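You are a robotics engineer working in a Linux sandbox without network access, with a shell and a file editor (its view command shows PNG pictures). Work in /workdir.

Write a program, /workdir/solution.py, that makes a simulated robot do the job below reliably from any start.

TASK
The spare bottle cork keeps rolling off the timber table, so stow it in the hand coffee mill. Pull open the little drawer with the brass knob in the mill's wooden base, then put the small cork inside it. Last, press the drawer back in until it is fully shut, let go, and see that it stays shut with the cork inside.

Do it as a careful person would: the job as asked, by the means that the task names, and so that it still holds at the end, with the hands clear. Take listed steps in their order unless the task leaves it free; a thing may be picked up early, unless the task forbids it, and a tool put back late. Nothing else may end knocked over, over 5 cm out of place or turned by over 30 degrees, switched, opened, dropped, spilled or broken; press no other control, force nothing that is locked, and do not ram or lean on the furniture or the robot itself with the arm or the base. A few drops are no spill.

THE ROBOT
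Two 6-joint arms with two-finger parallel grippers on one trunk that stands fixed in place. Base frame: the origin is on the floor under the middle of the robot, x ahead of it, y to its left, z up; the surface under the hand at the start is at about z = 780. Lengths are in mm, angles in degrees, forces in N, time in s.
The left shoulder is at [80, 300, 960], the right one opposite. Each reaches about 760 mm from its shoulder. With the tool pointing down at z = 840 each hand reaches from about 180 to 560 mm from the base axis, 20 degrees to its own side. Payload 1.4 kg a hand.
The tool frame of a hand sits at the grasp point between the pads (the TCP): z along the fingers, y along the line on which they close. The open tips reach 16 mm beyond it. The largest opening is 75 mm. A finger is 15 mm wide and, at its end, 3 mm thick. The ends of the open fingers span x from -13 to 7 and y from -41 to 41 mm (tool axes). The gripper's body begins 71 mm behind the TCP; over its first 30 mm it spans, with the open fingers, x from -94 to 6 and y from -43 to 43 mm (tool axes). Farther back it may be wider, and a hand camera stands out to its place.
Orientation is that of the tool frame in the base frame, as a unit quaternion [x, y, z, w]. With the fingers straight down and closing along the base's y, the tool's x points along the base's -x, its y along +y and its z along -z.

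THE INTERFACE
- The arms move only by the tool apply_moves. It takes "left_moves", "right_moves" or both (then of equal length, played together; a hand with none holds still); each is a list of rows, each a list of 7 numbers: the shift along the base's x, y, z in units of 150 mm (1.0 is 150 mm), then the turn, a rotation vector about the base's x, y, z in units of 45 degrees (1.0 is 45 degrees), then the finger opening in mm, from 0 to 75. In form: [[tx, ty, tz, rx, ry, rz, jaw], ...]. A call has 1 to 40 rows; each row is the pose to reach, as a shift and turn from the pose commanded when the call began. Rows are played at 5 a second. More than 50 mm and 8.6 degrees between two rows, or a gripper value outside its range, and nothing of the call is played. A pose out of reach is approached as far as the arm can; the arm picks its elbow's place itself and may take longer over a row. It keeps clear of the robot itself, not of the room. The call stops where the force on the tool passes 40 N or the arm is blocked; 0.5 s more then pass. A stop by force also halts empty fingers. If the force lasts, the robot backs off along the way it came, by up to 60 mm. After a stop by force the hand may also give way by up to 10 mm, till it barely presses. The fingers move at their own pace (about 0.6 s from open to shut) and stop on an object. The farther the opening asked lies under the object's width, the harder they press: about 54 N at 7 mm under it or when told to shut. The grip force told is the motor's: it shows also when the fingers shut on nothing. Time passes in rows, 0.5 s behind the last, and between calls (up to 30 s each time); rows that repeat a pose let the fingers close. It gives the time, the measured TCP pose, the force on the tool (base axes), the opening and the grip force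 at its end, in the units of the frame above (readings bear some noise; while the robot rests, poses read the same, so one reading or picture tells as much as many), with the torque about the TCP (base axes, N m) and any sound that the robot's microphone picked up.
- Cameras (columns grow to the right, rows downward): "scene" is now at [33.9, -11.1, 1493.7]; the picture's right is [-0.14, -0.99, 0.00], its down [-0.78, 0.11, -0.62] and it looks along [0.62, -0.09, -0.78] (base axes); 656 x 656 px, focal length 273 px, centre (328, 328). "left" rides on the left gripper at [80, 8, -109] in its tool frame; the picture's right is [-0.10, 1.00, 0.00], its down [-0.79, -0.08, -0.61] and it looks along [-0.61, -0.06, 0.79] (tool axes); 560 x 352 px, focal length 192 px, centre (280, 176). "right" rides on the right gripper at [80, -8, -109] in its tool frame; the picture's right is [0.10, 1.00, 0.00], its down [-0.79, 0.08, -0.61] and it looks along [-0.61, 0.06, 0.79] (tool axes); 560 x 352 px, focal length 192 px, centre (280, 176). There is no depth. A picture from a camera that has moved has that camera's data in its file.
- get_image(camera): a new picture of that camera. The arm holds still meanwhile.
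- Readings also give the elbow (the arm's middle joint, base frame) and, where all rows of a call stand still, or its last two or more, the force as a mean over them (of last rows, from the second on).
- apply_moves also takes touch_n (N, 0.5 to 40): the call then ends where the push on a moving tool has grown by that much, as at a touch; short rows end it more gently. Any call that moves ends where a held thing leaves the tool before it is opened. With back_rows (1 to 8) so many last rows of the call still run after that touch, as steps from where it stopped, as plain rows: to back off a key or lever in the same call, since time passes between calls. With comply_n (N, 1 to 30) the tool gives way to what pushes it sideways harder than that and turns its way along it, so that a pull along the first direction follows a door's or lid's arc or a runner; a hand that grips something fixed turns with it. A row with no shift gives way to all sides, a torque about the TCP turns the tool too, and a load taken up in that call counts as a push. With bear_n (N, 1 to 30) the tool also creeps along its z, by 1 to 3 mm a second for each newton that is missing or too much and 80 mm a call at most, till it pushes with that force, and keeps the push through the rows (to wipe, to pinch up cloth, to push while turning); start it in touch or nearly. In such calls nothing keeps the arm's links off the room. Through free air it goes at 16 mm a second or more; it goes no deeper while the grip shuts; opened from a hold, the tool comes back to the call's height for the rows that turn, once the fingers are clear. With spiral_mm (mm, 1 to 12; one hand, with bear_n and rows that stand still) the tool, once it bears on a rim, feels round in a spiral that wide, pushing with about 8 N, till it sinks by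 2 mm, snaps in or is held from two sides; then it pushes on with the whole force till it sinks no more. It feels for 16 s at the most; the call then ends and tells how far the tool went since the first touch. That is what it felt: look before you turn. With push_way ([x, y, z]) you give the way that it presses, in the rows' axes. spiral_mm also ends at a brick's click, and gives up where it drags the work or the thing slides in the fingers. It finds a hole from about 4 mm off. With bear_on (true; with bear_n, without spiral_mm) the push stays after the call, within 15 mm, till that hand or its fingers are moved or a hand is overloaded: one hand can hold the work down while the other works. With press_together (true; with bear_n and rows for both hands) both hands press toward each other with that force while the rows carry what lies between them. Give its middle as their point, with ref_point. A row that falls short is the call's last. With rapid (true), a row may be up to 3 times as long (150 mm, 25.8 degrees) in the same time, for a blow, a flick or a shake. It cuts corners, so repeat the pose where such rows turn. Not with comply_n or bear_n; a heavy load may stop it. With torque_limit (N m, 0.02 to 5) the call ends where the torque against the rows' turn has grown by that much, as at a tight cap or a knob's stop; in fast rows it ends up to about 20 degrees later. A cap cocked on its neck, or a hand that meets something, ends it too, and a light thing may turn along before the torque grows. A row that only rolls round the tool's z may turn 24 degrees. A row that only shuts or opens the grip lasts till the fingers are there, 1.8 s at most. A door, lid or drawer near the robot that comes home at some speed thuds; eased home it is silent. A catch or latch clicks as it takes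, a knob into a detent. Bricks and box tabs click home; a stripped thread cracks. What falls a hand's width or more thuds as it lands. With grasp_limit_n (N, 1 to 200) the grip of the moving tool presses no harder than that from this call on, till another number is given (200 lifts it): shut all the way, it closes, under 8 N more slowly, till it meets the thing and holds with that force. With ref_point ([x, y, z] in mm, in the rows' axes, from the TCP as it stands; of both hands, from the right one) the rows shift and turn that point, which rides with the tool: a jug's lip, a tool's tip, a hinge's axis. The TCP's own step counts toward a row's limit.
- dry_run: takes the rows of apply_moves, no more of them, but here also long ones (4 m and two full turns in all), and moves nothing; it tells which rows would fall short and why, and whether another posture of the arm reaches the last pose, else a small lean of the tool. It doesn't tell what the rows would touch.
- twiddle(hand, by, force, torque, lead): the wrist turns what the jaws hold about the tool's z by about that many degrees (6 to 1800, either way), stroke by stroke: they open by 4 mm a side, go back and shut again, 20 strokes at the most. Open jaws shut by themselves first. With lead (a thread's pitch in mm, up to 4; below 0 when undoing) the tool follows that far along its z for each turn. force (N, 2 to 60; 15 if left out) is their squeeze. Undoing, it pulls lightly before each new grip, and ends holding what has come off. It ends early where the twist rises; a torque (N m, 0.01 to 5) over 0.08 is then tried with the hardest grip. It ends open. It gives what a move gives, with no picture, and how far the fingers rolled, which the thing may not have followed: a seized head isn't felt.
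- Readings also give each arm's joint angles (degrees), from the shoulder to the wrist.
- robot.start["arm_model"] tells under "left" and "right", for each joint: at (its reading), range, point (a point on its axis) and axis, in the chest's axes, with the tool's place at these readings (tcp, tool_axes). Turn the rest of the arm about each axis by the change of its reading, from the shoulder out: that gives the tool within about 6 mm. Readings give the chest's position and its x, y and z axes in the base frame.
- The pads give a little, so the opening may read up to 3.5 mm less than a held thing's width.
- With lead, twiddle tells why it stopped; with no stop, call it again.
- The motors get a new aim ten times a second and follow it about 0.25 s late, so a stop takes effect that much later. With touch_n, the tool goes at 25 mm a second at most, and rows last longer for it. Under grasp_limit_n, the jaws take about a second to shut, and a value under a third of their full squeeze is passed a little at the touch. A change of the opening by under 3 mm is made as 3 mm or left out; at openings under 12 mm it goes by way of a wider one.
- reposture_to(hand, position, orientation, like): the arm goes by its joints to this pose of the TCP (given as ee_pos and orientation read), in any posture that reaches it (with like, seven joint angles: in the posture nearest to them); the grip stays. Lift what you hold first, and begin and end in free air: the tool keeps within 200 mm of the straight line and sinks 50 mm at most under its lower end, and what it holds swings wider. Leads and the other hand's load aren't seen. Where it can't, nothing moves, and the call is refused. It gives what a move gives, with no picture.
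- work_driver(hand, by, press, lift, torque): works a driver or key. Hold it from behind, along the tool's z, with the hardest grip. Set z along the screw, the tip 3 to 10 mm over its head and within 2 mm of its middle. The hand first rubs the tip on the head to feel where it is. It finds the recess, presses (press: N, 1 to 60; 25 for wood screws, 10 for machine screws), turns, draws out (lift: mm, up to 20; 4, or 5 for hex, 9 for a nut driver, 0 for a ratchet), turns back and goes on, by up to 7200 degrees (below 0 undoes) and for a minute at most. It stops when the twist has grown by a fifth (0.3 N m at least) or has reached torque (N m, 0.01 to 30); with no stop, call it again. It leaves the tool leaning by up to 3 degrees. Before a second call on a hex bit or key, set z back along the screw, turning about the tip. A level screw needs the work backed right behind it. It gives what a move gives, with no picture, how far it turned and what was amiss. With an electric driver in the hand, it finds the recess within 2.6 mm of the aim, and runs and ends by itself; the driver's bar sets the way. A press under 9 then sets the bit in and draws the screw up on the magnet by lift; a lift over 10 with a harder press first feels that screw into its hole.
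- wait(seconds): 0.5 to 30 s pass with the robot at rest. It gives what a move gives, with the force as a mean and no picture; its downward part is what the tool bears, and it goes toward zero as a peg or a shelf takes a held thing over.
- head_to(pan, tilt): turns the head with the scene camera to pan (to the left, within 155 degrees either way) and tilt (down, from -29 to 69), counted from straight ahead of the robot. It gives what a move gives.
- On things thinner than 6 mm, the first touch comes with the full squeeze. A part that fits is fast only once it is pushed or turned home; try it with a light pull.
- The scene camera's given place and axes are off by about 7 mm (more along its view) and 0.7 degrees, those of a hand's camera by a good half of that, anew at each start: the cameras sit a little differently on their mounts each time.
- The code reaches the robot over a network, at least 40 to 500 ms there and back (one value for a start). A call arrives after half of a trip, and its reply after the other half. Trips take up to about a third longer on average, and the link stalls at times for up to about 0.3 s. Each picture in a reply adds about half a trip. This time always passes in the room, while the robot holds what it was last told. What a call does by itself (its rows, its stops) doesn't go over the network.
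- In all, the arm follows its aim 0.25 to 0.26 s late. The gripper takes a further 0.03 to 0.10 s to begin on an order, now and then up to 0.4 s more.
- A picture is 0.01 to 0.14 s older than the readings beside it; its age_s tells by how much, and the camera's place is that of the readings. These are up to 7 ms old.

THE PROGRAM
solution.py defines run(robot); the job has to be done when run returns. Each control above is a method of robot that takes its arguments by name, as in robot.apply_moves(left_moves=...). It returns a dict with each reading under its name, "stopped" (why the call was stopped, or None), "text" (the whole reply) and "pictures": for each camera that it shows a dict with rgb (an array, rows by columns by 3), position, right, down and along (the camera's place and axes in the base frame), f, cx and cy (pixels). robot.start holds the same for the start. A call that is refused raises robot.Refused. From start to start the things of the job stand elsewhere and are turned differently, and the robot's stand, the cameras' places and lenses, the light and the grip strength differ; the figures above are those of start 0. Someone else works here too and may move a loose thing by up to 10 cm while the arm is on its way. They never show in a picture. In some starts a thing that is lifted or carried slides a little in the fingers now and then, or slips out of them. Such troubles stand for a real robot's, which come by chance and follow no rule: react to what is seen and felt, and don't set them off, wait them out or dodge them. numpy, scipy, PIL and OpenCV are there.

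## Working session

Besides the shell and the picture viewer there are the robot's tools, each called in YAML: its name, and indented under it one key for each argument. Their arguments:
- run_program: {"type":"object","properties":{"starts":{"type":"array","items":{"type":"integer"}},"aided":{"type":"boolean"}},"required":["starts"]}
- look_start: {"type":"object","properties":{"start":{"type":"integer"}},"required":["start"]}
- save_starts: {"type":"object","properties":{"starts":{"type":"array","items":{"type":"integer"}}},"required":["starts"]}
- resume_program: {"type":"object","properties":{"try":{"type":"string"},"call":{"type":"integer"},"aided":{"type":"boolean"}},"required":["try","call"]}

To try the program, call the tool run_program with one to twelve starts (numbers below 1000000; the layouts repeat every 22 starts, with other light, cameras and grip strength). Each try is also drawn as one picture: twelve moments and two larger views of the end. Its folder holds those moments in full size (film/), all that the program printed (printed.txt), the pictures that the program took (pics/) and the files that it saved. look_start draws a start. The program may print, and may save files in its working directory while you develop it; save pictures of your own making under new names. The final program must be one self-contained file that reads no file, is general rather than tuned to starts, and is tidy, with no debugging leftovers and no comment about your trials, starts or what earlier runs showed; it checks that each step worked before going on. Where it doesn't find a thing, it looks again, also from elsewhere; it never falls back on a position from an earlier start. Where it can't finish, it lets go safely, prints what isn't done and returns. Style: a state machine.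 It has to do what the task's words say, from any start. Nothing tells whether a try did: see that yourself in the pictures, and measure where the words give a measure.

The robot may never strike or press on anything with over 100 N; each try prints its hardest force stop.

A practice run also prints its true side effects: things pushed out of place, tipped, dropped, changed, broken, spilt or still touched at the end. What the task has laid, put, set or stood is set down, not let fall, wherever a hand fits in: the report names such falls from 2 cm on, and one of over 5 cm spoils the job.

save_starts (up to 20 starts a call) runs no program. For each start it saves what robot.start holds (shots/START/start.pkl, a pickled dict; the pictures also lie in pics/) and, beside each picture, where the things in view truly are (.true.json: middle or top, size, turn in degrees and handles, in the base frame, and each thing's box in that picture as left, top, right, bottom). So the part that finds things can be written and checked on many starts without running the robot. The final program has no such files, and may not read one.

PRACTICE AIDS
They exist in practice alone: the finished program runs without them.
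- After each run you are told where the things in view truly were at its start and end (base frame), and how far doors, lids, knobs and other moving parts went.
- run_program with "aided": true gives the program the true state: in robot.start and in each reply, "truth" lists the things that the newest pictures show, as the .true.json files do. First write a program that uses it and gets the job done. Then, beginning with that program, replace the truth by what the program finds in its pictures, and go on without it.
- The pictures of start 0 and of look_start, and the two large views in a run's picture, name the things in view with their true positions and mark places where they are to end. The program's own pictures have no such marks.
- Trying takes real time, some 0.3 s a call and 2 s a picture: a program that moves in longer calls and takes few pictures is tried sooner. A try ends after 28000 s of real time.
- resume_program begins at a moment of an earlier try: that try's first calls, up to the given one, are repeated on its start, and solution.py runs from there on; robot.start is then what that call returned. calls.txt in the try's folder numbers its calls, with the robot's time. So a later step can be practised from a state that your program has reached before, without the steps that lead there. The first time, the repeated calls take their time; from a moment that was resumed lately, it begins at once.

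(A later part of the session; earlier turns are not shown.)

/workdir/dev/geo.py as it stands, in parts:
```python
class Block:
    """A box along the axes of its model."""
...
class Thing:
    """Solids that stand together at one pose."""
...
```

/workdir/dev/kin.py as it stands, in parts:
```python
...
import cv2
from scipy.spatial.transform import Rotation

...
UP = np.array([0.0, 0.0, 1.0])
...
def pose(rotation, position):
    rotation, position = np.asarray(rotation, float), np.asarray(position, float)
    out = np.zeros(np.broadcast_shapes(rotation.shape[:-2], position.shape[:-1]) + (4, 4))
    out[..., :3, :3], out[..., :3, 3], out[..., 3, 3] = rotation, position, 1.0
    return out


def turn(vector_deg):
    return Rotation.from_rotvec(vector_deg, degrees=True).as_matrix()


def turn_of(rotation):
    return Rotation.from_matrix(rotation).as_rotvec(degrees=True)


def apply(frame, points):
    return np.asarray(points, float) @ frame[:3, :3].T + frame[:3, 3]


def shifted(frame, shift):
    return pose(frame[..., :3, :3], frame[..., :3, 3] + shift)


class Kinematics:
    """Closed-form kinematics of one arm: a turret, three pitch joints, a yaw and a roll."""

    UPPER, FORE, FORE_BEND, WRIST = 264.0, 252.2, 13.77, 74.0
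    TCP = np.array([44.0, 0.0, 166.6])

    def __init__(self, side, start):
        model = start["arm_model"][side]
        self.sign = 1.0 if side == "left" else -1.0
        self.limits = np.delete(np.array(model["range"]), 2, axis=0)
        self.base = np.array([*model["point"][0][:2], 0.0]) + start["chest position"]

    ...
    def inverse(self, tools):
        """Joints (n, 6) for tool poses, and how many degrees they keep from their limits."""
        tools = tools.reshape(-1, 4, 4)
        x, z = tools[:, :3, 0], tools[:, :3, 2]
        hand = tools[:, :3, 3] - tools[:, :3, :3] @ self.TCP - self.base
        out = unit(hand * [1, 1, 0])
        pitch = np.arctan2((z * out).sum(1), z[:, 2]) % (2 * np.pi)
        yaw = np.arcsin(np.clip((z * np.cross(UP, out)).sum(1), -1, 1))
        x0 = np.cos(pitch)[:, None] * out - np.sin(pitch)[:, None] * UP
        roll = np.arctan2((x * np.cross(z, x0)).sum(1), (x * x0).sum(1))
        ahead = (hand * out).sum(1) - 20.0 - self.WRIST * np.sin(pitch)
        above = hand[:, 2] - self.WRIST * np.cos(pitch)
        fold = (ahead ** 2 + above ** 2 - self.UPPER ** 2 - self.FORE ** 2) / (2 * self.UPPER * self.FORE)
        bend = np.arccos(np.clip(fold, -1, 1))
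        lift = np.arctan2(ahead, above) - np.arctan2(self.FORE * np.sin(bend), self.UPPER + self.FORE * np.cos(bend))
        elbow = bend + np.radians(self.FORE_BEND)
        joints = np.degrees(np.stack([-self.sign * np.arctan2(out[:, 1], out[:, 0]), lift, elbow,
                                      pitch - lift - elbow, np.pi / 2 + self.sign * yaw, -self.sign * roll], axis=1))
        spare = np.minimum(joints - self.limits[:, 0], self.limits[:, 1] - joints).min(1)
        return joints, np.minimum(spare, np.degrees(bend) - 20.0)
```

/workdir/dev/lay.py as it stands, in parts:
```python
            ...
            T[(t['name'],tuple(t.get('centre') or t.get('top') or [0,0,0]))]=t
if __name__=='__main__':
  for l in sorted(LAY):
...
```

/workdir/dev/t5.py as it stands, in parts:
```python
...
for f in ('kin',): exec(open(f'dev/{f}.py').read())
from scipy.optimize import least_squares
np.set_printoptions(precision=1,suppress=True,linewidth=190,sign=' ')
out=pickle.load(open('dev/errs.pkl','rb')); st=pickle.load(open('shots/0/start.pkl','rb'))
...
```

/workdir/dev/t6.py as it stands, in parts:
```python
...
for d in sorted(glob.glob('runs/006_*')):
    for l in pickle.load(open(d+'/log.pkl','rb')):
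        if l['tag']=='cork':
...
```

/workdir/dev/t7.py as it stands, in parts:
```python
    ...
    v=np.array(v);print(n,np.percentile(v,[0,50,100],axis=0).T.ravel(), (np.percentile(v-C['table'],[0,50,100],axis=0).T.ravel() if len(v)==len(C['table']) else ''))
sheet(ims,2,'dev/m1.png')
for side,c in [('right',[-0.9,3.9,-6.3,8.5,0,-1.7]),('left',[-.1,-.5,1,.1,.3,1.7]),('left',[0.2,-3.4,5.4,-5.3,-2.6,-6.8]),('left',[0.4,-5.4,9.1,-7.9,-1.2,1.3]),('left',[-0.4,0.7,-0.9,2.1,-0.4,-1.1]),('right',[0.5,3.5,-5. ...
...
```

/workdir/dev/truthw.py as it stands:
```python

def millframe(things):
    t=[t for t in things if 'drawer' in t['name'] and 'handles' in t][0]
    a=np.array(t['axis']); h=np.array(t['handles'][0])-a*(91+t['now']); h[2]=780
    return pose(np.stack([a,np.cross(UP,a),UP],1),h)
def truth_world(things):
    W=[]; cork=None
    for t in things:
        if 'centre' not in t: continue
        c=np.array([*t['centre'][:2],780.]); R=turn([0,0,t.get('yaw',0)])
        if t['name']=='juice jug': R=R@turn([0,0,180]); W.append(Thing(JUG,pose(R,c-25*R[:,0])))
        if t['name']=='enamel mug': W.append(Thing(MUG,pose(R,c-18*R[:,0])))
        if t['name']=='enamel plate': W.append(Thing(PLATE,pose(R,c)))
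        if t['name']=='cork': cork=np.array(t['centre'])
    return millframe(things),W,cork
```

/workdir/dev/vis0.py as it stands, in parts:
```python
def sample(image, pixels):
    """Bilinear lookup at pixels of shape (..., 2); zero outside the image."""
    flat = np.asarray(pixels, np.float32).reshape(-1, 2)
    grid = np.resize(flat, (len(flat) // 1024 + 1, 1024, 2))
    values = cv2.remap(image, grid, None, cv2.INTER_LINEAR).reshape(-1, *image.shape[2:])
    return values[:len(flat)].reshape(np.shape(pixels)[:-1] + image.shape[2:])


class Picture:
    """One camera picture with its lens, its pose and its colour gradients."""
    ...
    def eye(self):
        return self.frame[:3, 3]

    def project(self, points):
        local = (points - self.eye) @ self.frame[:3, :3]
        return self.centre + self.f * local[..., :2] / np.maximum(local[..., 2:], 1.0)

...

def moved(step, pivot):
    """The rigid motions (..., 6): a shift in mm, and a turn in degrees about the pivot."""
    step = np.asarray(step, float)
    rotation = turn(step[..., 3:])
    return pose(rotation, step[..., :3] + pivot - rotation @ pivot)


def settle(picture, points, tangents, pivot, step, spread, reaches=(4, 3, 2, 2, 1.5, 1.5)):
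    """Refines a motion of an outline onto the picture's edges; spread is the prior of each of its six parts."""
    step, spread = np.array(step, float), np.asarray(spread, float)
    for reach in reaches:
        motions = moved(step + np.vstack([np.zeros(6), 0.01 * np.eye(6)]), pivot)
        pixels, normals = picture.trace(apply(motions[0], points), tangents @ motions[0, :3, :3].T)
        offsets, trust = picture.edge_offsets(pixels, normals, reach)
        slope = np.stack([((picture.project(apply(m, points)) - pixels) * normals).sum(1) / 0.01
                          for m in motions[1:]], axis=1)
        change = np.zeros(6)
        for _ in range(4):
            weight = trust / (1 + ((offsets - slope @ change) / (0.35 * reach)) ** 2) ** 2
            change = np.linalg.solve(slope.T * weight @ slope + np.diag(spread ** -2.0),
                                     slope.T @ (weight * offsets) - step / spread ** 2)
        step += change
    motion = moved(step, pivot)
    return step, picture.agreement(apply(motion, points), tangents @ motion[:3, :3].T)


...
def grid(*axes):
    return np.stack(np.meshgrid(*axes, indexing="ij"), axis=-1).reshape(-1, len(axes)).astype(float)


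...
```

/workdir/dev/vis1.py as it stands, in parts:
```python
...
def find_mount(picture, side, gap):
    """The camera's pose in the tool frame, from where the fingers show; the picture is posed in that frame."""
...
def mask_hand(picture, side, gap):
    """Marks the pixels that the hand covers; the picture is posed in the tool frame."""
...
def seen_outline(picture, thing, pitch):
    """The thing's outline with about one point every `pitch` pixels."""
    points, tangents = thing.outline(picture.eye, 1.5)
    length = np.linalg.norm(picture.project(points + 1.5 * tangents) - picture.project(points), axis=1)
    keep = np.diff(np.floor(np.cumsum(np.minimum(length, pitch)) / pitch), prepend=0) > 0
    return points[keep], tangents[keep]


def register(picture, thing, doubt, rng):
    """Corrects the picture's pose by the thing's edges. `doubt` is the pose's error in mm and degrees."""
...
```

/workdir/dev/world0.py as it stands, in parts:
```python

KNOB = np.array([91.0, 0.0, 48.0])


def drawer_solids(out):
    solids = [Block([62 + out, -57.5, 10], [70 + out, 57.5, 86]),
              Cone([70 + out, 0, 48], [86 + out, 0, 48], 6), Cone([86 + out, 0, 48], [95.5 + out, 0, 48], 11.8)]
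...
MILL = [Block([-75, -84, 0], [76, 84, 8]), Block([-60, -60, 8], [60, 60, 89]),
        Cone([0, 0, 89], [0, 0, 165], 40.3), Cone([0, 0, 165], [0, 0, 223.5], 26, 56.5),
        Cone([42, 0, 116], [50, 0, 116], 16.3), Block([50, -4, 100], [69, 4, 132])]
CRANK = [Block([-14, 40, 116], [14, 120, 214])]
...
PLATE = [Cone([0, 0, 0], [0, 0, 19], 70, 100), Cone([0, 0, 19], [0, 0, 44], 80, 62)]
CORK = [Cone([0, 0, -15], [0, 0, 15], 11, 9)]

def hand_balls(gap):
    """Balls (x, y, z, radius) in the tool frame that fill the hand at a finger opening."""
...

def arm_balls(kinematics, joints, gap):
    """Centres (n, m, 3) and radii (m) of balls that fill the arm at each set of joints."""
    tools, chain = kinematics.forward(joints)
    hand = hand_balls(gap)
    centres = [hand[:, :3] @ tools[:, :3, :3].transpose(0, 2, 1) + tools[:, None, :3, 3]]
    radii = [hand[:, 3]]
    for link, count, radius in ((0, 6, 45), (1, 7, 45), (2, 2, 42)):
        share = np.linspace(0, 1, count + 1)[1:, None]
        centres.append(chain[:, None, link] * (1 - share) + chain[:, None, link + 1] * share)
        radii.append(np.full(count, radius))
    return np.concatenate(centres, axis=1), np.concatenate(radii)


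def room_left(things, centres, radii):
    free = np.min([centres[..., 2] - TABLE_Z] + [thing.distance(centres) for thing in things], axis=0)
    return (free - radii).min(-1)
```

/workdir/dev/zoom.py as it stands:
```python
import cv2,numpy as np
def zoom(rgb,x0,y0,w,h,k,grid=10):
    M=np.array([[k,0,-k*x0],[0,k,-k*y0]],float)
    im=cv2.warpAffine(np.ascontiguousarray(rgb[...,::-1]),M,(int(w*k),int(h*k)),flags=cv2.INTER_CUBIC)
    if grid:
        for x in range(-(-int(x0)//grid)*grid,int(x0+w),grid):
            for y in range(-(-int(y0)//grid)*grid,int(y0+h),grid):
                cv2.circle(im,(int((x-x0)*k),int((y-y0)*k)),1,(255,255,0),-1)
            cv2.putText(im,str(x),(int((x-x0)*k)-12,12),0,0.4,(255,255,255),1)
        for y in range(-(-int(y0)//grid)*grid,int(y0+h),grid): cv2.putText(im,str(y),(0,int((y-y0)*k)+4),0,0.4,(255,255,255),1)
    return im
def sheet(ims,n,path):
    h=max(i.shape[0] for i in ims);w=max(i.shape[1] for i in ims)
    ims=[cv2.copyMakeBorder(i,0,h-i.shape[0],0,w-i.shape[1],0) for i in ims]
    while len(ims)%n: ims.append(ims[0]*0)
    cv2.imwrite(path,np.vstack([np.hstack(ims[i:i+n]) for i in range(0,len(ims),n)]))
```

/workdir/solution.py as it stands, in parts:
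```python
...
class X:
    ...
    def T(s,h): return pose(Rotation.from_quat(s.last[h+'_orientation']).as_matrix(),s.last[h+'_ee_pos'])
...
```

View /workdir/runs/006_start0/film.png

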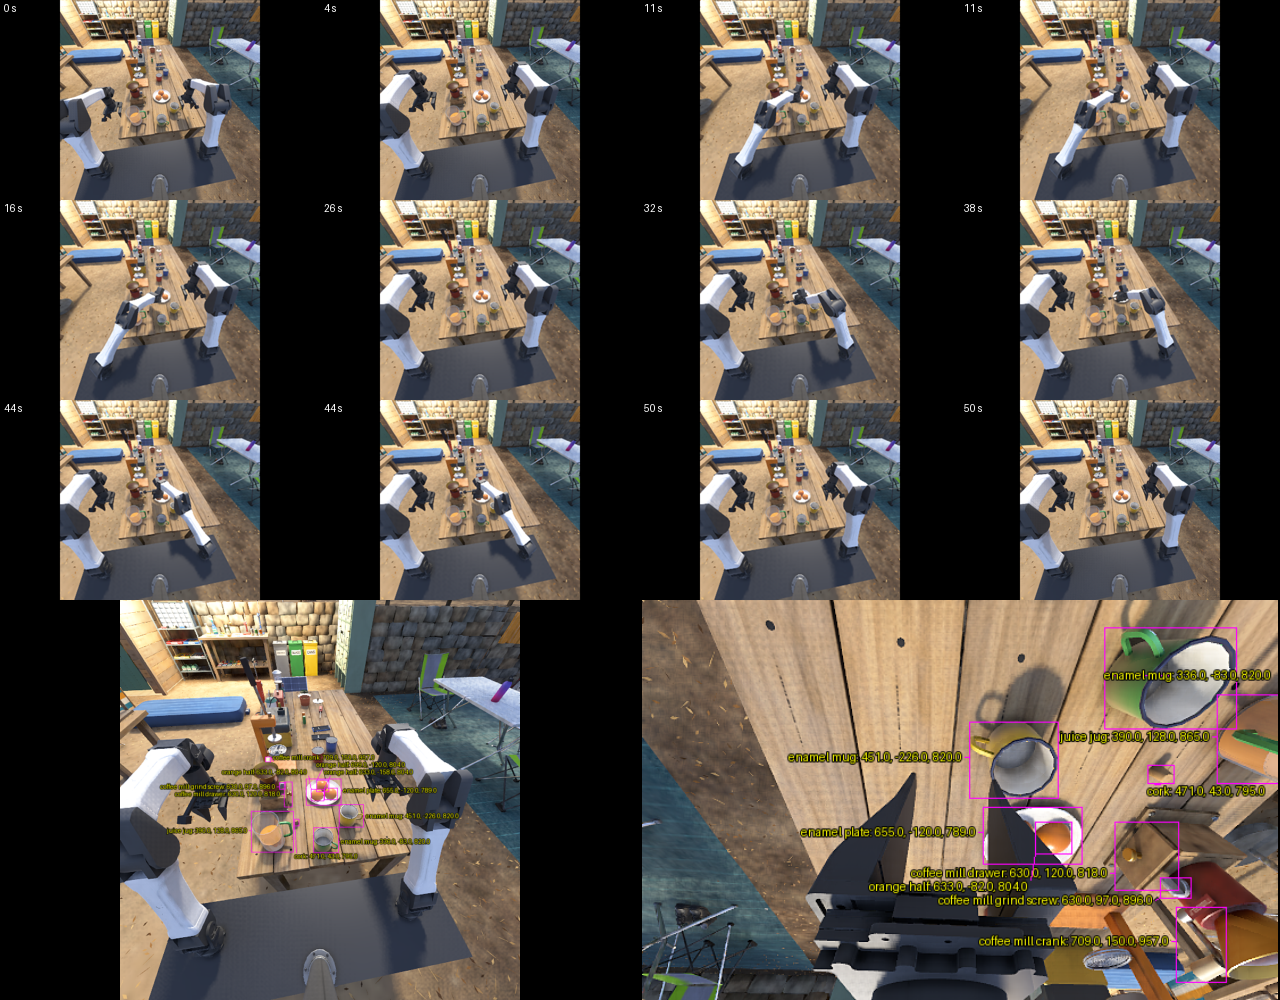

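```bash
cd /workdir; mkdir -p src; cp dev/kin.py src/a_kin.py; cp dev/geo.py src/b_geo.py; cp dev/world0.py src/c_models.py; cp dev/vis0.py src/d_vis.py; cp dev/vis1.py src/e_hand.py
python - <<'EOF'
import re
p='/workdir/src/a_kin.py'; s=open(p).read()
s=s.replace("from scipy.spatial.transform import Rotation","from scipy.optimize import least_squares\nfrom scipy.spatial.transform import Rotation")
s=s.replace('''class Kinematics:''','''def moved(step, pivot):
    """The rigid motions (..., 6): a shift in mm, and a turn in degrees about the pivot."""
    step = np.asarray(step, float)
    rotation = turn(step[..., 3:])
    return pose(rotation, step[..., :3] + pivot - rotation @ pivot)


def nudged(frames, step):
    """Frames shifted, and turned about their own origins, by steps of shape (..., 6)."""
    return pose(turn(step[..., 3:]) @ frames[..., :3, :3], frames[..., :3, 3] + step[..., :3])


def step_between(first, second):
    rotation = second[..., :3, :3] @ np.swapaxes(first[..., :3, :3], -1, -2)
    return np.concatenate([second[..., :3, 3] - first[..., :3, 3], turn_of(rotation)], axis=-1)


class Kinematics:''')
s=s.replace('''"""Joints (n, 6) for tool poses, and how many degrees they keep from their limits."""''','''"""Joints (n, 6) for tool poses; a pose out of reach gives a stretched elbow."""''')
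s=s[:s.index("        joints = np.degrees(np.stack([-self.sign")]+'''        return np.degrees(np.stack([-self.sign * np.arctan2(out[:, 1], out[:, 0]), lift, elbow,
                                    pitch - lift - elbow, np.pi / 2 + self.sign * yaw, -self.sign * roll], axis=1))

    def spare(self, joints):
        """How many degrees the joints keep from their limits."""
        return np.minimum(joints - self.limits[:, 0], self.limits[:, 1] - joints).min(-1)


class TrueKinematics(Kinematics):
    """Where an arm really is in the surveyed room, learnt from sightings by its own camera."""

    REST = np.array([0.0, 27.0, 93.0, 60.0, 90.0, 0.0])
    SAG, NOISE = np.repeat([3.0, 0.6], 3), np.repeat([1.2, 0.5], 3)

    def __init__(self, side, start):
        super().__init__(side, start)
        self.offsets, self.room = np.zeros(6), np.eye(4)
        self.postures, self.sightings, self.weights = np.zeros((0, 6)), np.zeros((0, 4, 4)), np.zeros((0, 6))

    def likeness(self, joints):
        return np.exp(-0.5 * (((joints[:, None] - self.postures) / 30.0) ** 2).sum(-1))

    def forward(self, joints):
        joints = np.atleast_2d(joints)
        tools, chain = super().forward(joints + self.offsets)
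        return nudged(self.room @ tools, self.likeness(joints) @ self.weights), apply(self.room, chain)

    def inverse(self, tools):
        sag = np.zeros((1, 6))
        for _ in range(2):
            joints = super().inverse(np.linalg.inv(self.room) @ nudged(tools, -sag)) - self.offsets
            sag = self.likeness(joints) @ self.weights
        return joints

    def learn(self, joints, seen, landmark):
        """Fits joint offsets, the survey's shift and turn about the landmark, and a smooth remainder."""
        self.postures, self.sightings = np.vstack([self.postures, joints]), np.vstack([self.sightings, [seen]])
        likeness = self.likeness(self.postures)
        scatter = np.kron(likeness, np.diag(self.SAG ** 2)) + np.kron(np.eye(len(likeness)), np.diag(self.NOISE ** 2))
        whiten, plain = np.linalg.inv(np.linalg.cholesky(scatter)), super().forward

        def misfit(values):
            self.offsets, self.room = values[:6], moved([*values[6:8], 0, 0, 0, values[8]], landmark)
            return step_between(self.room @ plain(self.postures + self.offsets)[0], self.sightings).ravel()

        def cost(values):
            at_rest = step_between(*plain([self.REST, self.REST + values[:6]])[0])[:3]
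            return np.concatenate([whiten @ misfit(values), values / ([3.0] * 6 + [12.0, 12.0, 1.5]), at_rest / 6.0])

        self.weights = np.linalg.solve(scatter, misfit(least_squares(cost, np.zeros(9)).x)).reshape(-1, 6) * self.SAG ** 2
'''
s=s.replace('''        self.base = np.array''','''        self.limits[2, 0] = self.FORE_BEND + 15.0
        self.base = np.array''')
open(p,'w').write(s)
p='/workdir/src/d_vis.py'; s=open(p).read()
i=s.index('def moved'); j=s.index('def settle'); s=s[:i]+s[j:]
open(p,'w').write(s)
EOF
cat > src/g_arm.py <<'EOF'


class Setback(Exception):
    """A step did not work as planned."""


class Link:
    """The robot together with its newest readings."""

    def __init__(self, robot):
        self.robot, self.readings = robot, robot.start

    def call(self, control, **arguments):
        self.readings = getattr(self.robot, control)(**arguments)
        return self.readings["stopped"]

    def picture(self, camera):
        return Picture(self.robot.get_image(camera=camera)["pictures"][camera])


class Arm:
    """Moves one arm by its joints, leading each joint by its friction, and looks through its camera."""

    FRICTION = np.array([0.17, 0.92, 0.55, 0.4, 0.4, 0.3])

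    def __init__(self, link, side):
        self.link, self.side, self.jaw = link, side, 75.0
        self.motors, self.model = Kinematics(side, link.readings), TrueKinematics(side, link.readings)
        self.aim = self.joints
        self.view = Picture(link.readings["pictures"][side])
        self.view.frame = np.linalg.inv(self.reading) @ self.view.frame
        self.given_mount, self.mount_score = self.view.frame, -1.0
        self.mount = self.given_mount
        self.study_fingers(self.view)

    def read(self, name):
        return np.array(self.link.readings[f"{self.side}_{name}"])

    @property
    def reading(self):
        return pose(Rotation.from_quat(self.read("orientation")).as_matrix(), self.read("ee_pos"))

    @property
    def joints(self):
        return self.motors.inverse(self.reading)[0]

    @property
    def tool(self):
        return self.model.forward(self.joints)[0][0]

    @property
    def gap(self):
        return float(self.read("finger_gap"))

    def study_fingers(self, picture):
        if self.mount_score < 0.7 and self.gap > 40:
            picture.frame = self.given_mount
            mount, score = find_mount(picture, self.side, self.gap)
            print(self.side, 'mount', score, mount[:3, 3])  #DEV
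            if score > self.mount_score:
                self.mount, self.mount_score = mount, score
        picture.frame = self.view.frame = self.mount
        mask_hand(picture, self.side, self.gap)

    def look(self):
        picture = self.link.picture(self.side)
        self.study_fingers(picture)
        picture.frame = self.tool @ self.mount
        return picture

    def shows(self, tools, points, gap):
        """The share of the points that the camera would have in clear view from each tool pose."""
        mask_hand(self.view, self.side, gap)
        local = (points - tools[:, None, :3, 3]) @ tools[:, :3, :3]
        clear = cv2.erode(self.view.free, np.ones((21, 21)), borderValue=0)
        return sample(clear, self.view.project(local)).mean(-1)

    def send(self, aims, stride=30.0, **options):
        """Drives the motors' aim through the joint positions; tells why it was stopped, if so."""
        path = []
        for first, second in zip([self.aim, *aims], aims):
            steps = step_between(*(self.motors.forward(np.linspace(first, second, 9))[0][part]
                                   for part in (slice(8), slice(1, 9))))
            count = int(8 * (np.linalg.norm(steps.reshape(8, 2, 3), axis=-1) / [stride, 7.0]).max()) + 1
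            path.extend(np.linspace(first, second, count + 1)[1:])
        for part in np.array_split(path, (len(path) - 1) // 40 + 1):
            steps = step_between(self.motors.forward(self.aim)[0], self.motors.forward(part)[0])
            rows = [[*step, float(self.jaw)] for step in (steps / np.repeat([150.0, 45.0], 3)).tolist()]
            stopped = self.link.call("apply_moves", **{f"{self.side}_moves": rows}, **options)
            self.aim = self.joints if stopped else part[-1]
            LOG.append(dict(kind='move', side=self.side, aim=self.aim, joints=self.joints, tool=self.tool, read=lean(self.link.readings)))  #DEV
            if stopped:
                print('STOPPED', stopped)  #DEV
                return stopped
        return None

    def follow(self, path, stride=30.0):
        """Moves through free air along joint positions."""
        lead, aims = self.aim - self.joints, []
        for first, second in zip([self.joints, *path], path):
            lead = np.clip(lead + 4 * (second - first), -self.FRICTION, self.FRICTION)
            aims.append(second + lead)
        stopped = self.send(aims + aims[-1:], stride)
        if stopped:
            raise Setback(f"the {self.side} arm was stopped: {stopped}")
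        if np.linalg.norm(step_between(self.reading, self.motors.forward(path[-1])[0][0])[:3]) > 20:
            self.send([self.joints])
            raise Setback(f"the {self.side} arm was held back")
        self.aim = self.joints + np.clip(self.aim - self.joints, -self.FRICTION, self.FRICTION)

    def line(self, goal, within=None, stride=15.0):
        """Moves the tool straight to a pose and, if asked, closes in on it until it is within so many mm."""
        step = step_between(self.tool, goal)
        shares = np.linspace(0, 1, int(np.linalg.norm(step) / (0.9 * stride)) + 2)[1:, None]
        path = self.model.inverse(nudged(self.tool, shares * step))
        self.follow(list(path), stride)
        for _ in range(5 if within else 0):
            print('   line err', step_between(self.tool, goal))  #DEV
            if np.linalg.norm(step_between(self.tool, goal)[:3]) < within:
                break
            self.follow([path[-1]], stride)

    def grip(self, jaw, **options):
        self.jaw = jaw
        self.send([self.aim] * 4, **options)
        return self.gap
EOF
cat > src/h_plan.py <<'EOF'


def backed(tools, distance):
    return shifted(tools, -distance * tools[..., :3, 2])


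def find_route(arm, goal, things, margin, rng):
    """A joint path with two bends that keeps the arm a margin off the things where it can."""
    start = arm.joints

    def rate(bends):
        knots = np.concatenate([np.tile(start, (len(bends), 1, 1)), bends, np.tile(goal, (len(bends), 1, 1))], axis=1)
        share = np.linspace(0, 1, 9)[1:, None]
        path = (knots[:, :-1, None] * (1 - share) + knots[:, 1:, None] * share).reshape(len(bends), -1, 6)
        path = np.concatenate([knots[:, :1], path], axis=1)
        centres, radii = arm_balls(arm.model, path.reshape(-1, 6), max(arm.gap, arm.jaw))
        room = room_left(things, centres, radii).reshape(len(bends), -1)
        travel = np.linalg.norm(np.diff(centres.reshape(*path.shape[:2], -1, 3), axis=1), axis=-1).max(-1)
        lack = np.maximum(margin - np.minimum(room[:, 1:], room[:, :-1]) + travel / 4, 0)
        return (travel * (1 + (lack / 8) ** 2)).sum(1), room

    best = np.linspace(start, goal, 4)[1:3]
    cost, room = (value[0] for value in rate(best[None]))
    needed = min(0.5 * margin, room[0] - 2, room[-1] - 2)
    for spreads in ((20, 12, 8, 5, 3), (30, 20, 12, 8, 5, 3, 2)):
        for spread in spreads if room.min() < margin else ():
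            bends = best + rng.normal(0, spread, (50, 2, 6)) * np.repeat([0.25, 1.0], 25)[:, None, None]
            bends[:20, :, 1] -= rng.uniform(0, 2 * spread, (20, 2))
            bends = np.clip(bends, *(arm.model.limits + [3, -3]).T)
            costs, rooms = rate(bends)
            if costs.min() < cost:
                best, cost, room = (value[costs.argmin()] for value in (bends, costs, rooms))
        if room.min() >= needed:
            print('   route room', room[0].round(), room.min().round(), room[-1].round())  #DEV
            return [*best, goal]
    raise Setback(f"the {arm.side} arm has no clear way")


def survey_poses(arm, stations, gap, tips=True):
    """Least clearance and joint reserve of candidates; each station holds their tool poses and the things about."""
    joints = [arm.model.inverse(tools) for tools, _ in stations]
    spare = np.min([arm.model.spare(q) for q in joints], axis=0)
    room = np.where(spare > 3, np.inf, -np.inf)
    for q, (_, things) in zip(joints, stations):
        open_still = np.flatnonzero(room > -5)
        for part in np.array_split(open_still, len(open_still) // 2000 + 1) if len(open_still) else ():
            room[part] = np.minimum(room[part], room_left(things, *arm_balls(arm.model, q[part], gap, tips)))
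    return room, spare


def plan_knob_grasp(arm, scene):
    """The best way to pinch the knob from the side all along the drawer's travel: merit, tool pose when shut."""
    choices = grid(np.arange(-80, 81, 5), np.arange(0, 61, 5), [0, 180], [-15, -7.5, 0, 7.5, 15])
    around, lean = np.radians(choices.T[:2, :, None])
    spoke = np.cos(around) * UP - np.sin(around) * [0, 1, 0]
    z, y = -np.cos(lean) * spoke - np.sin(lean) * [1, 0, 0], np.cross([1, 0, 0], spoke)
    axes = np.stack([np.cross(y, z), y, z], axis=-1) @ turn(np.outer(choices[:, 2] + choices[:, 3], UP))
    tools = scene.mill @ pose(axes, KNOB - axes @ PAD)
    stations = [(backed(shifted(tools, out * scene.axis), back), scene.things(out, cork=False))
                for out in (0, TRAVEL) for back in (0, 40)]
    room, spare = survey_poses(arm, stations, KNOB_JAW, tips=False)
    merit = np.minimum(room, 20) + 0.3 * np.minimum(spare, 15) - 0.2 * np.abs(choices[:, 3]) + 0.05 * room
    best = merit.argmax()
    print('knob grasp', arm.side, choices[best], 'room', room[best], 'spare', spare[best])  #DEV
    return merit[best], tools[best]


def plan_vantage(arm, near, points, things, margin, rng):
    """A pose close to `near` that keeps a margin off the things and has the points in view."""
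    steps = rng.normal(0, 1, (4000, 6)) * np.repeat([50.0, 12.0], 3) * rng.uniform(0.2, 1.5, (4000, 1))
    tools = nudged(backed(near, margin), steps)
    merit = 10 * arm.shows(tools, points, arm.jaw) - np.linalg.norm(steps / np.repeat([50.0, 12.0], 3), axis=1)
    room, _ = survey_poses(arm, [(tools, things)], arm.jaw)
    merit += np.minimum(room - margin, 0)
    if not np.isfinite(merit.max()):
        raise Setback(f"the {arm.side} hand has no place to look from")
    print('   vantage', steps[merit.argmax()], room[merit.argmax()], arm.shows(tools, points, arm.jaw)[merit.argmax()])  #DEV
    return tools[merit.argmax()]
EOF
python - <<'EOF'
p='/workdir/src/c_models.py'; s=open(p).read()
s=s.replace('''KNOB = np.array([91.0, 0.0, 48.0])
''','''KNOB = np.array([91.0, 0.0, 48.0])
TRAVEL = 85.0
PAD = np.array([-5.0, 0.0, 2.0])
KNOB_JAW = 50.0
''')
s=s.replace('''def arm_balls(kinematics, joints, gap):''','''def arm_balls(kinematics, joints, gap, tips=True):''').replace('''    hand = hand_balls(gap)
''','''    hand = hand_balls(gap)
    hand = hand[tips | (hand[:, 2] < -20)]
''')
s+='''

class Scene:
    """What is known of the room. The mill's x axis points the way its drawer opens."""

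    def __init__(self):
        self.mill, self.out, self.cork, self.clutter = None, 0.0, None, []

    @property
    def axis(self):
        return self.mill[:3, 0]

    def whole_mill(self, out=None):
        return Thing(MILL + drawer_solids(self.out if out is None else out), self.mill)

    def things(self, out=None, cork=True):
        things = [Thing(STAND), *self.clutter]
        if self.mill is not None:
            things += [self.whole_mill(out), Thing(CRANK, self.mill)]
        if cork and self.cork is not None:
            things.append(Thing(CORK, self.cork))
        return things
'''
s=s.replace("CORK = [","STAND = [Block([-80, -440, 700], [160, 440, 893])]\nCORK = [")
open(p,'w').write(s)
EOF
cat > dev/devhead.py <<'EOF'

import pickle, time
np.set_printoptions(precision=1,suppress=True,linewidth=190)
LOG=[]
def lean(r): return {k:v for k,v in r.items() if k not in('pictures','arm_model')}
EOF
cat > dev/x3.py <<'EOF'

def run(robot):
    try: run2(robot)
    finally: pickle.dump(LOG,open('log.pkl','wb'))
def run2(robot):
    link=Link(robot); rng=np.random.default_rng(0)
    arms=[Arm(link,s) for s in('left','right')]
    sc=Scene(); sc.mill,sc.clutter,c=truth_world(robot.start['truth']); sc.cork=pose(np.eye(3),c)
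    for a in arms: a.line(shifted(a.tool,[0,0,120]),2)
    arm=arms[0]; arm.jaw=50
    def fix(doubt):
        p=arm.look(); f0=p.frame.copy(); s=register(p,sc.whole_mill(),doubt,rng); seen=p.frame@np.linalg.inv(arm.mount)
        print('fix',s,step_between(arm.tool,seen))
        LOG.append(dict(kind='fix',rgb=p.rgb,f=p.f,frame=p.frame,f0=f0,mill=sc.mill,out=sc.out,score=s,free=p.free>0))
        if s>0.35: arm.model.learn(arm.joints,seen,sc.mill[:3,3])
    marks=apply(sc.mill,grid([-60,60],[-60,60],[8,89]).tolist()+[KNOB,KNOB,[0,0,165],[60,0,116]])
    for margin,doubt in((45,(10,3.2)),(22,(5,1.3))):
        _,G=plan_knob_grasp(arm,sc)
        V=plan_vantage(arm,G,marks,sc.things(),margin,rng)
        arm.follow(find_route(arm,arm.model.inverse(V)[0],sc.things(),margin,rng)); fix(doubt)
    arm.follow(find_route(arm,arm.model.inverse(backed(G,40))[0],sc.things(),20,rng)); arm.line(backed(G,40),1.5); fix((4,1))
    arm.line(G,1.5,8); fix((4,1))
    print('gap',arm.grip(0),arm.read('grip_force')); fix((4,1))
    T0=arm.tool; lead=arm.aim-arm.joints
    def to(s):
        arm.send([arm.model.inverse(shifted(T0,s*sc.axis))[0]+lead]*3,5)
        d=step_between(T0,arm.tool)
        print(s,'moved',d[:3]@sc.mill[:3,:3],d[3:],'lag',arm.aim-arm.joints,'F',arm.read('wrist_force')@sc.mill[:3,:3],arm.gap,[l for l in link.readings['text'].split('\n') if 'sound' in l])
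        return d[:3]@sc.axis
    for s in (0,4,8,12,16,24,32,48,64,80,88,96,104):
        if to(s)>84: break
    sc.out=83; fix((4,1)); print(robot.get_image(camera='scene')['truth'][0])
    for s in (80,64,40,24,16,8,4,0,-4,-8,-12,-16,-20,0):
        to(s)
    sc.out=0; fix((4,1))
    print([t for t in robot.get_image(camera='scene')['truth'] if 'drawer' in t['name']])
    for s in (16,48,80,88,96,104):
        if to(s)>81: break
    sc.out=to(s)
    arm.send([arm.joints]*3); print(arm.read('wrist_force')); arm.grip(50); fix((4,1)); arm.line(backed(arm.tool,40)); fix((4,1))
    for tg in ([100,0,130],[150,0,130],[180,0,110]):
        V=plan_vantage(arm,pose(G[:3,:3],apply(sc.mill,tg)),apply(sc.mill,grid([70,140],[-45,45],[18,74])),sc.things(),25,rng)
        arm.follow(find_route(arm,arm.model.inverse(V)[0],sc.things(),25,rng)); fix((4,1))
    print(link.readings['text'])
EOF
cat src/a_kin.py dev/devhead.py src/[b-h]_*.py dev/truthw.py dev/x3.py > solution.py; python -c "import solution"
```

```text
(no output)
```

run_program:
  starts: [13]
  aided: true

```text
start 13: the program ran to its end; ended at 99 s after 65 calls; force stops 0; side effects: none; picture: runs/007_start13/film.png
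truly, at the start (base frame, mm): coffee mill drawer middle [630.0, 220.0, 818.0], slid to 0.0 (shut 0.0, open 85.0); cork middle [418.0, -53.0, 795.0], turned 108.0 degrees; coffee mill drawer top [630.0, 242.0, 798.0], turned 0.0 degrees; enamel mug middle [526.0, -295.0, 820.0], turned -104.0 degrees; juice jug middle [390.0, 228.0, 865.0], turned 90.0 degrees; enamel mug middle [411.0, -152.0, 820.0], turned -126.0 degrees; coffee mill grind screw middle [630.0, 197.0, 896.0], turned to -0.0 degrees (shut 0.0, open 120.0); orange half middle [708.0, -227.0, 804.0], turned 0.0 degrees; orange half middle [708.0, -151.0, 804.0], turned 0.0 degrees; enamel plate middle [730.0, -189.0, 789.0], turned 0.0 degrees; coffee mill crank middle [709.0, 250.0, 957.0], turned to -0.0 degrees (shut 0.0, open 360.0); orange half middle [774.0, -189.0, 804.0], turned 0.0 degrees
truly, at the end (base frame, mm): coffee mill drawer middle [630.0, 150.0, 818.0], slid to 69.9 (shut 0.0, open 85.0); cork middle [418.0, -53.0, 795.0], turned 108.0 degrees; coffee mill drawer top [630.0, 172.0, 798.0], turned 0.0 degrees; coffee mill grind screw middle [630.0, 197.0, 896.0], turned to -0.0 degrees (shut 0.0, open 120.0); coffee mill crank middle [709.0, 250.0, 957.0], turned to -0.0 degrees (shut 0.0, open 360.0); enamel mug middle [526.0, -295.0, 820.0], turned -104.0 degrees; enamel mug middle [411.0, -152.0, 820.0], turned -126.0 degrees; orange half middle [708.0, -151.0, 804.0], turned 0.0 degrees; juice jug middle [390.0, 228.0, 865.0], turned 90.0 degrees; enamel plate middle [730.0, -189.0, 789.0], turned 0.0 degrees; orange half middle [774.0, -189.0, 804.0], turned 0.0 degrees; orange half middle [708.0, -227.0, 804.0], turned 0.0 degrees; citrus press ram middle [920.0, 220.0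, 1006.0], slid to -0.0 (shut 0.0, open 60.0); enamel mug middle [965.0, -36.0, 820.0], turned -20.0 degrees
truly, parts that move: coffee mill drawer slides from 0 (shut) to 85 (open) mm: 0 at the start, 0 to 71 on the way, 69.9 at the end; coffee mill grind screw turns from 0 (shut) to 120 (open) degrees: -0 at the start, -0 to -0 on the way, -0 at the end; coffee mill crank turns from 0 (shut) to 360 (open) degrees: -0 at the start, -0 to -0 on the way, -0 at the end; citrus press ram slides from 0 (shut) to 60 (open) mm: -0 at the start, -0 to -0 on the way, -0 at the end
-0.9  0.9 -0.5  0.8  1.   0.2] F [-1.5 -8.4  0.9] 24.9 []
fix 0.42213607999096936 [-1.2 -1.7  0.6 -0.8  0.5 -0.6]
[{'name': 'coffee mill drawer', 'centre': [630.0, 208.0, 818.0], 'handles': [[630.0, 147.0, 828.0]], 'moves': 'slides', 'axis': [0.0, -1.0, 0.0], 'now': 11.7, 'shut_open': [0.0, 85.0]}, {'name': 'coffee mill drawer', 'top': [630.0, 230.0, 798.0], 'size': [84.0, 90.0], 'yaw': 0.0}]
16 moved [13.5 -0.8  0.3] [ 0.3  0.1 -0.2] lag [ 0.1  1.  -0.7 -0.2 -0.   0.2] F [-3.9 -8.1  2. ] 24.9 []
48 moved [19.5 -1.1 -0. ] [2.8 0.7 3.3] lag [ 1.9  1.  -1.1 -1.7 -2.6 -0. ] F [-9.2 -6.2  1.8] 24.9 []
80 moved [51.7 -1.3  0.5] [2.9 0.9 3.5] lag [ 1.8  1.1 -1.  -2.7 -2.6 -0.6] F [-8.5 -9.   2.1] 24.9 []
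88 moved [59.7 -1.4  0.8] [3.  0.9 3.5] lag [ 1.7  1.2 -1.2 -2.7 -2.6 -0.7] F [-9.  -9.2  2.7] 24.9 []
96 moved [67.3 -1.4  0.7] [3.  0.9 3.5] lag [ 1.7  1.4 -1.6 -2.6 -2.6 -0.7] F [-9.6 -9.3  2.4] 24.9 []
104 moved [75.7 -1.5  0.6] [3.  1.  3.6] lag [ 1.7  1.3 -1.3 -3.  -2.7 -1. ] F [-9.3 -9.3  2.8] 24.9 []
104 moved [75.7 -1.6  0.7] [3.  1.  3.6] lag [ 1.7  1.3 -1.4 -3.  -2.7 -1. ] F [-8.8 -8.6  3.2] 24.9 []
[ 6.9 -5.7 -0.5]
fix 0.39998094676016605 [ 0.4 -3.1 -2.  -1.2 -0.6  0. ]
fix 0.4594148391867576 [-0.5 -0.9  1.5  1.3  1.2  0.4]
   vantage [ -5.4 -39.9   6.2  -1.8  -4.1  -5.2] 29.795569849616435 1.0
   route room 24.0 24.0 30.0
fix 0.39825836054146546 [-5.8 -3.7  9.3  1.8  0.5  0.3]
   vantage [-3.3  1.   7.  -0.5 -1.5 -0.8] 32.44129780482656 1.0
   route room 35.0 32.0 32.0
fix 0.3893608687246967 [ 2.4  0.4  4.4  1.2  0.2 -0.2]
   vantage [-0.5  9.4 13.3  2.3  1.   4.3] 30.434234094905065 1.0
   route room 34.0 30.0 30.0
fix 0.4714764742060427 [ 0.1 -3.  13.5  1.7  0.3  0.1]
time_s: 99.0
left_ee_pos: [607.6, 71.1, 920.2]
left_orientation: [0.523, 0.702, 0.442, 0.196]
left_wrist_force: [-12.7, 11.7, -0.2]
left_torque: [-0.1, 0.05, -0.09]
left_finger_gap: 49.8
left_grip_force: 0.1
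left_joint angles: [37.5, 67.7, 0.0, 35.4, 44.8, 141.1, -51.7]
left_elbow: [270.0, 138.9, 1059.8]
right_ee_pos: [393.1, -298.6, 1002.5]
right_orientation: [-0.005, 1.0, -0.003, -0.01]
right_wrist_force: [-4.7, 0.6, -1.9]
right_torque: [0.04, -0.04, 0.0]
right_finger_gap: 75.0
right_grip_force: 0.2
right_joint angles: [0.4, 25.5, 0.0, 68.3, 87.4, 90.3, -0.2]
right_elbow: [194.2, -299.0, 1198.0]
left joints allow a turn about the tool's z of: [60.0, -170.0]
chest position: [0.1, 0.0, 960.1]
chest axes: [[1.0, 0.0, 0.0], [0.0, 1.0, 0.0], [0.0, 0.0, 1.0]]
head pan, tilt: [2.0, 55.7]
```

```bash
cd /workdir; head -62 runs/007_start13/printed.txt | cut -c1-200
cat > dev/show.py <<'EOF'
import sys,pickle,glob
for f in ['src/a_kin.py','dev/devhead.py']+sorted(glob.glob('src/[b-f]_*.py'))+['dev/zoom.py']: exec(open(f).read())
def overlay(e,k=1.5,plain=False):
    p=Picture(dict(rgb=e['rgb'],f=e['f'],cx=e['rgb'].shape[1]/2,cy=e['rgb'].shape[0]/2,right=[1,0,0],down=[0,1,0],along=[0,0,1],position=[0,0,0])); p.frame=e['frame']
    im=zoom(p.rgb,0,0,p.rgb.shape[1],p.rgb.shape[0],k,0)
    th=[Thing(MILL+drawer_solids(e['out']),e['mill'])] if e.get('mill') is not None else []
    if e.get('cork') is not None: th.append(Thing(CORK,e['cork']))
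    for n,f in e.get('clutter',[]): th.append(Thing(globals()[n],f))
    for t in ([] if plain else th):
        for u in p.project(seen_outline(p,t,4)[0]): cv2.circle(im,tuple(int(np.clip(v*k*8,-1e6,1e6)) for v in u),6,(0,255,0),-1,cv2.LINE_AA,3)
    cv2.putText(im,f"{e['kind']} {e.get('score',0):.2f}",(5,15),0,0.5,(255,255,255),1)
    return im
if __name__=='__main__':
    L=[e for e in pickle.load(open(glob.glob('runs/'+sys.argv[1])[0]+'/log.pkl','rb')) if 'rgb' in e]
    print([(i,e['kind']) for i,e in enumerate(L)])
    idx=eval(sys.argv[2]) if len(sys.argv)>2 else range(len(L))
    k=float(sys.argv[3]) if len(sys.argv)>3 else 1
    sheet([overlay(L[i],k,len(sys.argv)>4) for i in idx],max(1,int(3.2/k)),'dev/m1.png')
EOF
python dev/show.py 007_start13
```

```text
left mount 0.842760755811895 [  76.5    9.2 -106.6]
right mount 0.8107619824411125 [  68.8  -13.2 -103.9]
   line err [-0.1  0.5  1.4  0.1 -0.6  0.1]
   line err [ 0.2 -0.4  1.9  0.  -0.2  0.1]
knob grasp left [ 55.  20. 180.   0.] room 22.381219058198212 spare 23.621590272837356
   vantage [-87.6   2.   76.5   5.4   7.7  13.4] 54.07056698942847 1.0
   route room 62.0 51.0 52.0
fix 0.5949652600572475 [ 6.   2.6  2.4  2.6  2.8 -1.9]
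knob grasp left [ 55.  20. 180.   0.] room 22.381278434792875 spare 26.02040813074853
   vantage [-105.     0.8  108.6    5.4   11.4    6.8] 50.3346589829477 1.0
   route room 54.0 50.0 50.0
fix 0.6035378469467885 [ 0.5 -1.3 -1.6  0.3  0.3  0.6]
   route room 50.0 19.0 19.0
   line err [ 1.  -0.5  3.  -0.1 -0.2 -0.1]
   line err [ 0.6 -1.1  2.  -0.3 -0.3 -0.1]
   line err [-1.2  1.4 -2.   0.2  0.4  0.1]
   line err [ 0.3 -0.2  1.4  0.1 -0.3  0.2]
fix 0.61469031130543 [-3.2 -0.8 -1.   0.1 -0.9  0.2]
   line err [-0.  -0.1  0.   0.2  0.2  0.1]
fix 0.6302621580764645 [ 1.3 -1.4  0.8 -0.3 -0.5  0.1]
gap 24.9 58.0
fix 0.627544138660914 [ 0.4 -0.6  0.2  0.  -0.3  0.2]
0 moved [0.  0.1 0. ] [-0.  0.  0.] lag [-0.1  0.6  0.3 -0.9 -0.1 -0.4] F [-2.2 -4.9  1.1] 24.9 []
4 moved [ 1.8 -0.4  0.1] [0.2 0.  0.2] lag [ 0.   0.7  0.  -0.9 -0.3 -0.4] F [-3.1 -7.7  3.1] 24.9 []
8 moved [ 3.4 -0.9 -0.1] [0.4 0.  0.4] lag [ 0.2  0.8 -0.3 -0.6 -0.5 -0.2] F [-4.7 -8.   2.7] 24.9 []
12 moved [ 3.9 -0.8 -0.1] [0.7 0.2 0.9] lag [ 0.5  0.7 -0.2 -1.  -0.8 -0.3] F [-4.9 -7.4  2.5] 24.9 []
16 moved [ 4.5 -1.  -0. ] [1.1 0.2 1.4] lag [ 0.7  0.7 -0.2 -1.2 -1.2 -0.3] F [-4.2 -7.9  1.3] 24.9 []
24 moved [ 5.2 -0.6  0.1] [1.8 0.5 2.4] lag [ 1.2  0.6 -0.  -1.8 -1.8 -0.3] F [-5.  -4.5  1.1] 24.9 []
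32 moved [ 6.  -0.9 -0.1] [2.3 0.5 3.3] lag [ 1.8  0.7 -0.5 -1.7 -2.4 -0.3] F [-8.3 -7.1  2.3] 24.9 []
48 moved [20.5 -0.9  0.1] [2.5 0.6 3.5] lag [ 1.8  0.8 -0.6 -2.1 -2.5 -0.5] F [-7.8 -6.4  1.9] 24.9 []
64 moved [36.8 -0.7  0.2] [2.7 0.7 3.7] lag [ 1.7  0.6 -0.1 -2.9 -2.7 -0.8] F [-8.2 -6.6  2.4] 24.9 []
80 moved [52.5 -1.   0.5] [2.6 0.9 3.8] lag [ 1.7  0.7 -0.  -3.5 -2.7 -1.2] F [-8.3 -8.3  2. ] 24.9 []
88 moved [59.7 -1.2  0.5] [2.6 0.9 3.8] lag [ 1.8  0.9 -0.5 -3.3 -2.6 -1.2] F [-9.1 -9.3  2.7] 24.9 []
96 moved [68.8 -0.9  0.7] [2.7 0.9 3.8] lag [ 1.7  0.7 -0.  -3.7 -2.7 -1.4] F [-11.8 -11.5   4.7] 24.9 []
104 moved [76.5 -1.3  0.5] [2.7 0.9 3.7] lag [ 1.6  0.9 -0.6 -3.5 -2.7 -1.4] F [-9.8 -9.7  3.4] 24.9 []
fix 0.33831931823162836 [ 1.4 -6.9  0.5  0.8 -2.4  0.8]
{'name': 'coffee mill drawer', 'centre': [630.0, 149.0, 818.0], 'handles': [[630.0, 88.0, 828.0]], 'moves': 'slides', 'axis': [0.0, -1.0, 0.0], 'now': 71.0, 'shut_open': [0.0, 85.0]}
80 moved [73.8 -0.1  1.1] [ 2.1 -0.4  1.5] lag [ 0.  -0.4  1.6 -2.  -2.6 -0.2] F [4.2 5.2 0.2] 24.9 []
64 moved [70.8  0.6  1.1] [ 1.  -0.9 -0.2] lag [-0.8 -0.5  1.9 -0.8 -1.5  0.2] F [6.4 3.8 0.3] 24.9 []
40 moved [66.5  0.6  1. ] [-1.  -1.3 -3.1] lag [-2.2 -0.2  1.5  0.8  0.7  0.4] F [8.8 3.4 0.3] 24.9 []
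24 moved [51.8  0.6  0.9] [-1.  -1.3 -3.1] lag [-2.3 -0.3  1.6  0.7  0.7  0.2] F [ 8.2  4.2 -0.1] 24.9 []
16 moved [44.6  0.4  0.7] [-1.  -1.4 -3.1] lag [-2.5 -0.3  1.4  0.9  0.5  0.1] F [7.  1.6 0.3] 24.9 []
8 moved [36.5  0.7  0.8] [-1.  -1.4 -3.1] lag [-2.5 -0.3  1.4  0.9  0.6  0.1] F [8.3 1.6 0. ] 24.9 []
4 moved [32.3  0.5  0.4] [-1.1 -1.4 -3.1] lag [-2.5 -0.2  1.2  1.   0.6  0. ] F [ 8.3  1.7 -0.5] 24.9 []
0 moved [28.7  0.3  0.7] [-1.  -1.4 -3.1] lag [-2.5 -0.2  1.3  0.7  0.5 -0.1] F [8.5 1.1 0. ] 24.9 []
-4 moved [25.1  0.6  0.6] [-1.  -1.4 -3.1] lag [-2.6 -0.3  1.4  0.7  0.5 -0.1] F [ 7.5  0.9 -0.2] 24.9 []
-8 moved [20.6  0.5  0.7] [-1.  -1.4 -3.1] lag [-2.5 -0.2  1.2  0.8  0.5 -0.1] F [8.  1.5 0.4] 24.9 []
-12 moved [16.7  0.3  0.4] [-1.  -1.4 -3.1] lag [-2.6 -0.2  1.1  0.8  0.5 -0.2] F [ 8.2 -0.2  0.2] 24.9 []
-16 moved [13.4  0.3  0.5] [-1.  -1.5 -3.1] lag [-2.7 -0.2  1.1  1.   0.4 -0.2] F [7.6 0.  0.3] 24.9 []
-20 moved [9.3 0.6 0.4] [-0.9 -1.4 -3.1] lag [-2.6 -0.2  1.1  0.9  0.4 -0.1] F [ 7.9 -1.   0.2] 24.9 []
0 moved [11.1  0.1  0.3] [-0.8 -0.6 -2. ] lag [-0.9  0.9 -0.5  0.8  1.   0.2] F [-1.5 -8.4  0.9] 24.9 []
fix 0.42213607999096936 [-1.2 -1.7  0.6 -0.8  0.5 -0.6]
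[{'name': 'coffee mill drawer', 'centre': [630.0, 208.0, 818.0], 'handles': [[630.0, 147.0, 828.0]], 'moves': 'slides', 'axis': [0.0, -1.0, 0.0], 'now': 11.7, 'shut_open': [0.0, 85.0]}, {'name': 'coff
16 moved [13.5 -0.8  0.3] [ 0.3  0.1 -0.2] lag [ 0.1  1.  -0.7 -0.2 -0.   0.2] F [-3.9 -8.1  2. ] 24.9 []
48 moved [19.5 -1.1 -0. ] [2.8 0.7 3.3] lag [ 1.9  1.  -1.1 -1.7 -2.6 -0. ] F [-9.2 -6.2  1.8] 24.9 []
80 moved [51.7 -1.3  0.5] [2.9 0.9 3.5] lag [ 1.8  1.1 -1.  -2.7 -2.6 -0.6] F [-8.5 -9.   2.1] 24.9 []
88 moved [59.7 -1.4  0.8] [3.  0.9 3.5] lag [ 1.7  1.2 -1.2 -2.7 -2.6 -0.7] F [-9.  -9.2  2.7] 24.9 []
96 moved [67.3 -1.4  0.7] [3.  0.9 3.5] lag [ 1.7  1.4 -1.6 -2.6 -2.6 -0.7] F [-9.6 -9.3  2.4] 24.9 []
104 moved [75.7 -1.5  0.6] [3.  1.  3.6] lag [ 1.7  1.3 -1.3 -3.  -2.7 -1. ] F [-9.3 -9.3  2.8] 24.9 []
104 moved [75.7 -1.6  0.7] [3.  1.  3.6] lag [ 1.7  1.3 -1.4 -3.  -2.7 -1. ] F [-8.8 -8.6  3.2] 24.9 []
[ 6.9 -5.7 -0.5]
fix 0.39998094676016605 [ 0.4 -3.1 -2.  -1.2 -0.6  0. ]
[(0, 'fix'), (1, 'fix'), (2, 'fix'), (3, 'fix'), (4, 'fix'), (5, 'fix'), (6, 'fix'), (7, 'fix'), (8, 'fix'), (9, 'fix'), (10, 'fix'), (11, 'fix')]
```

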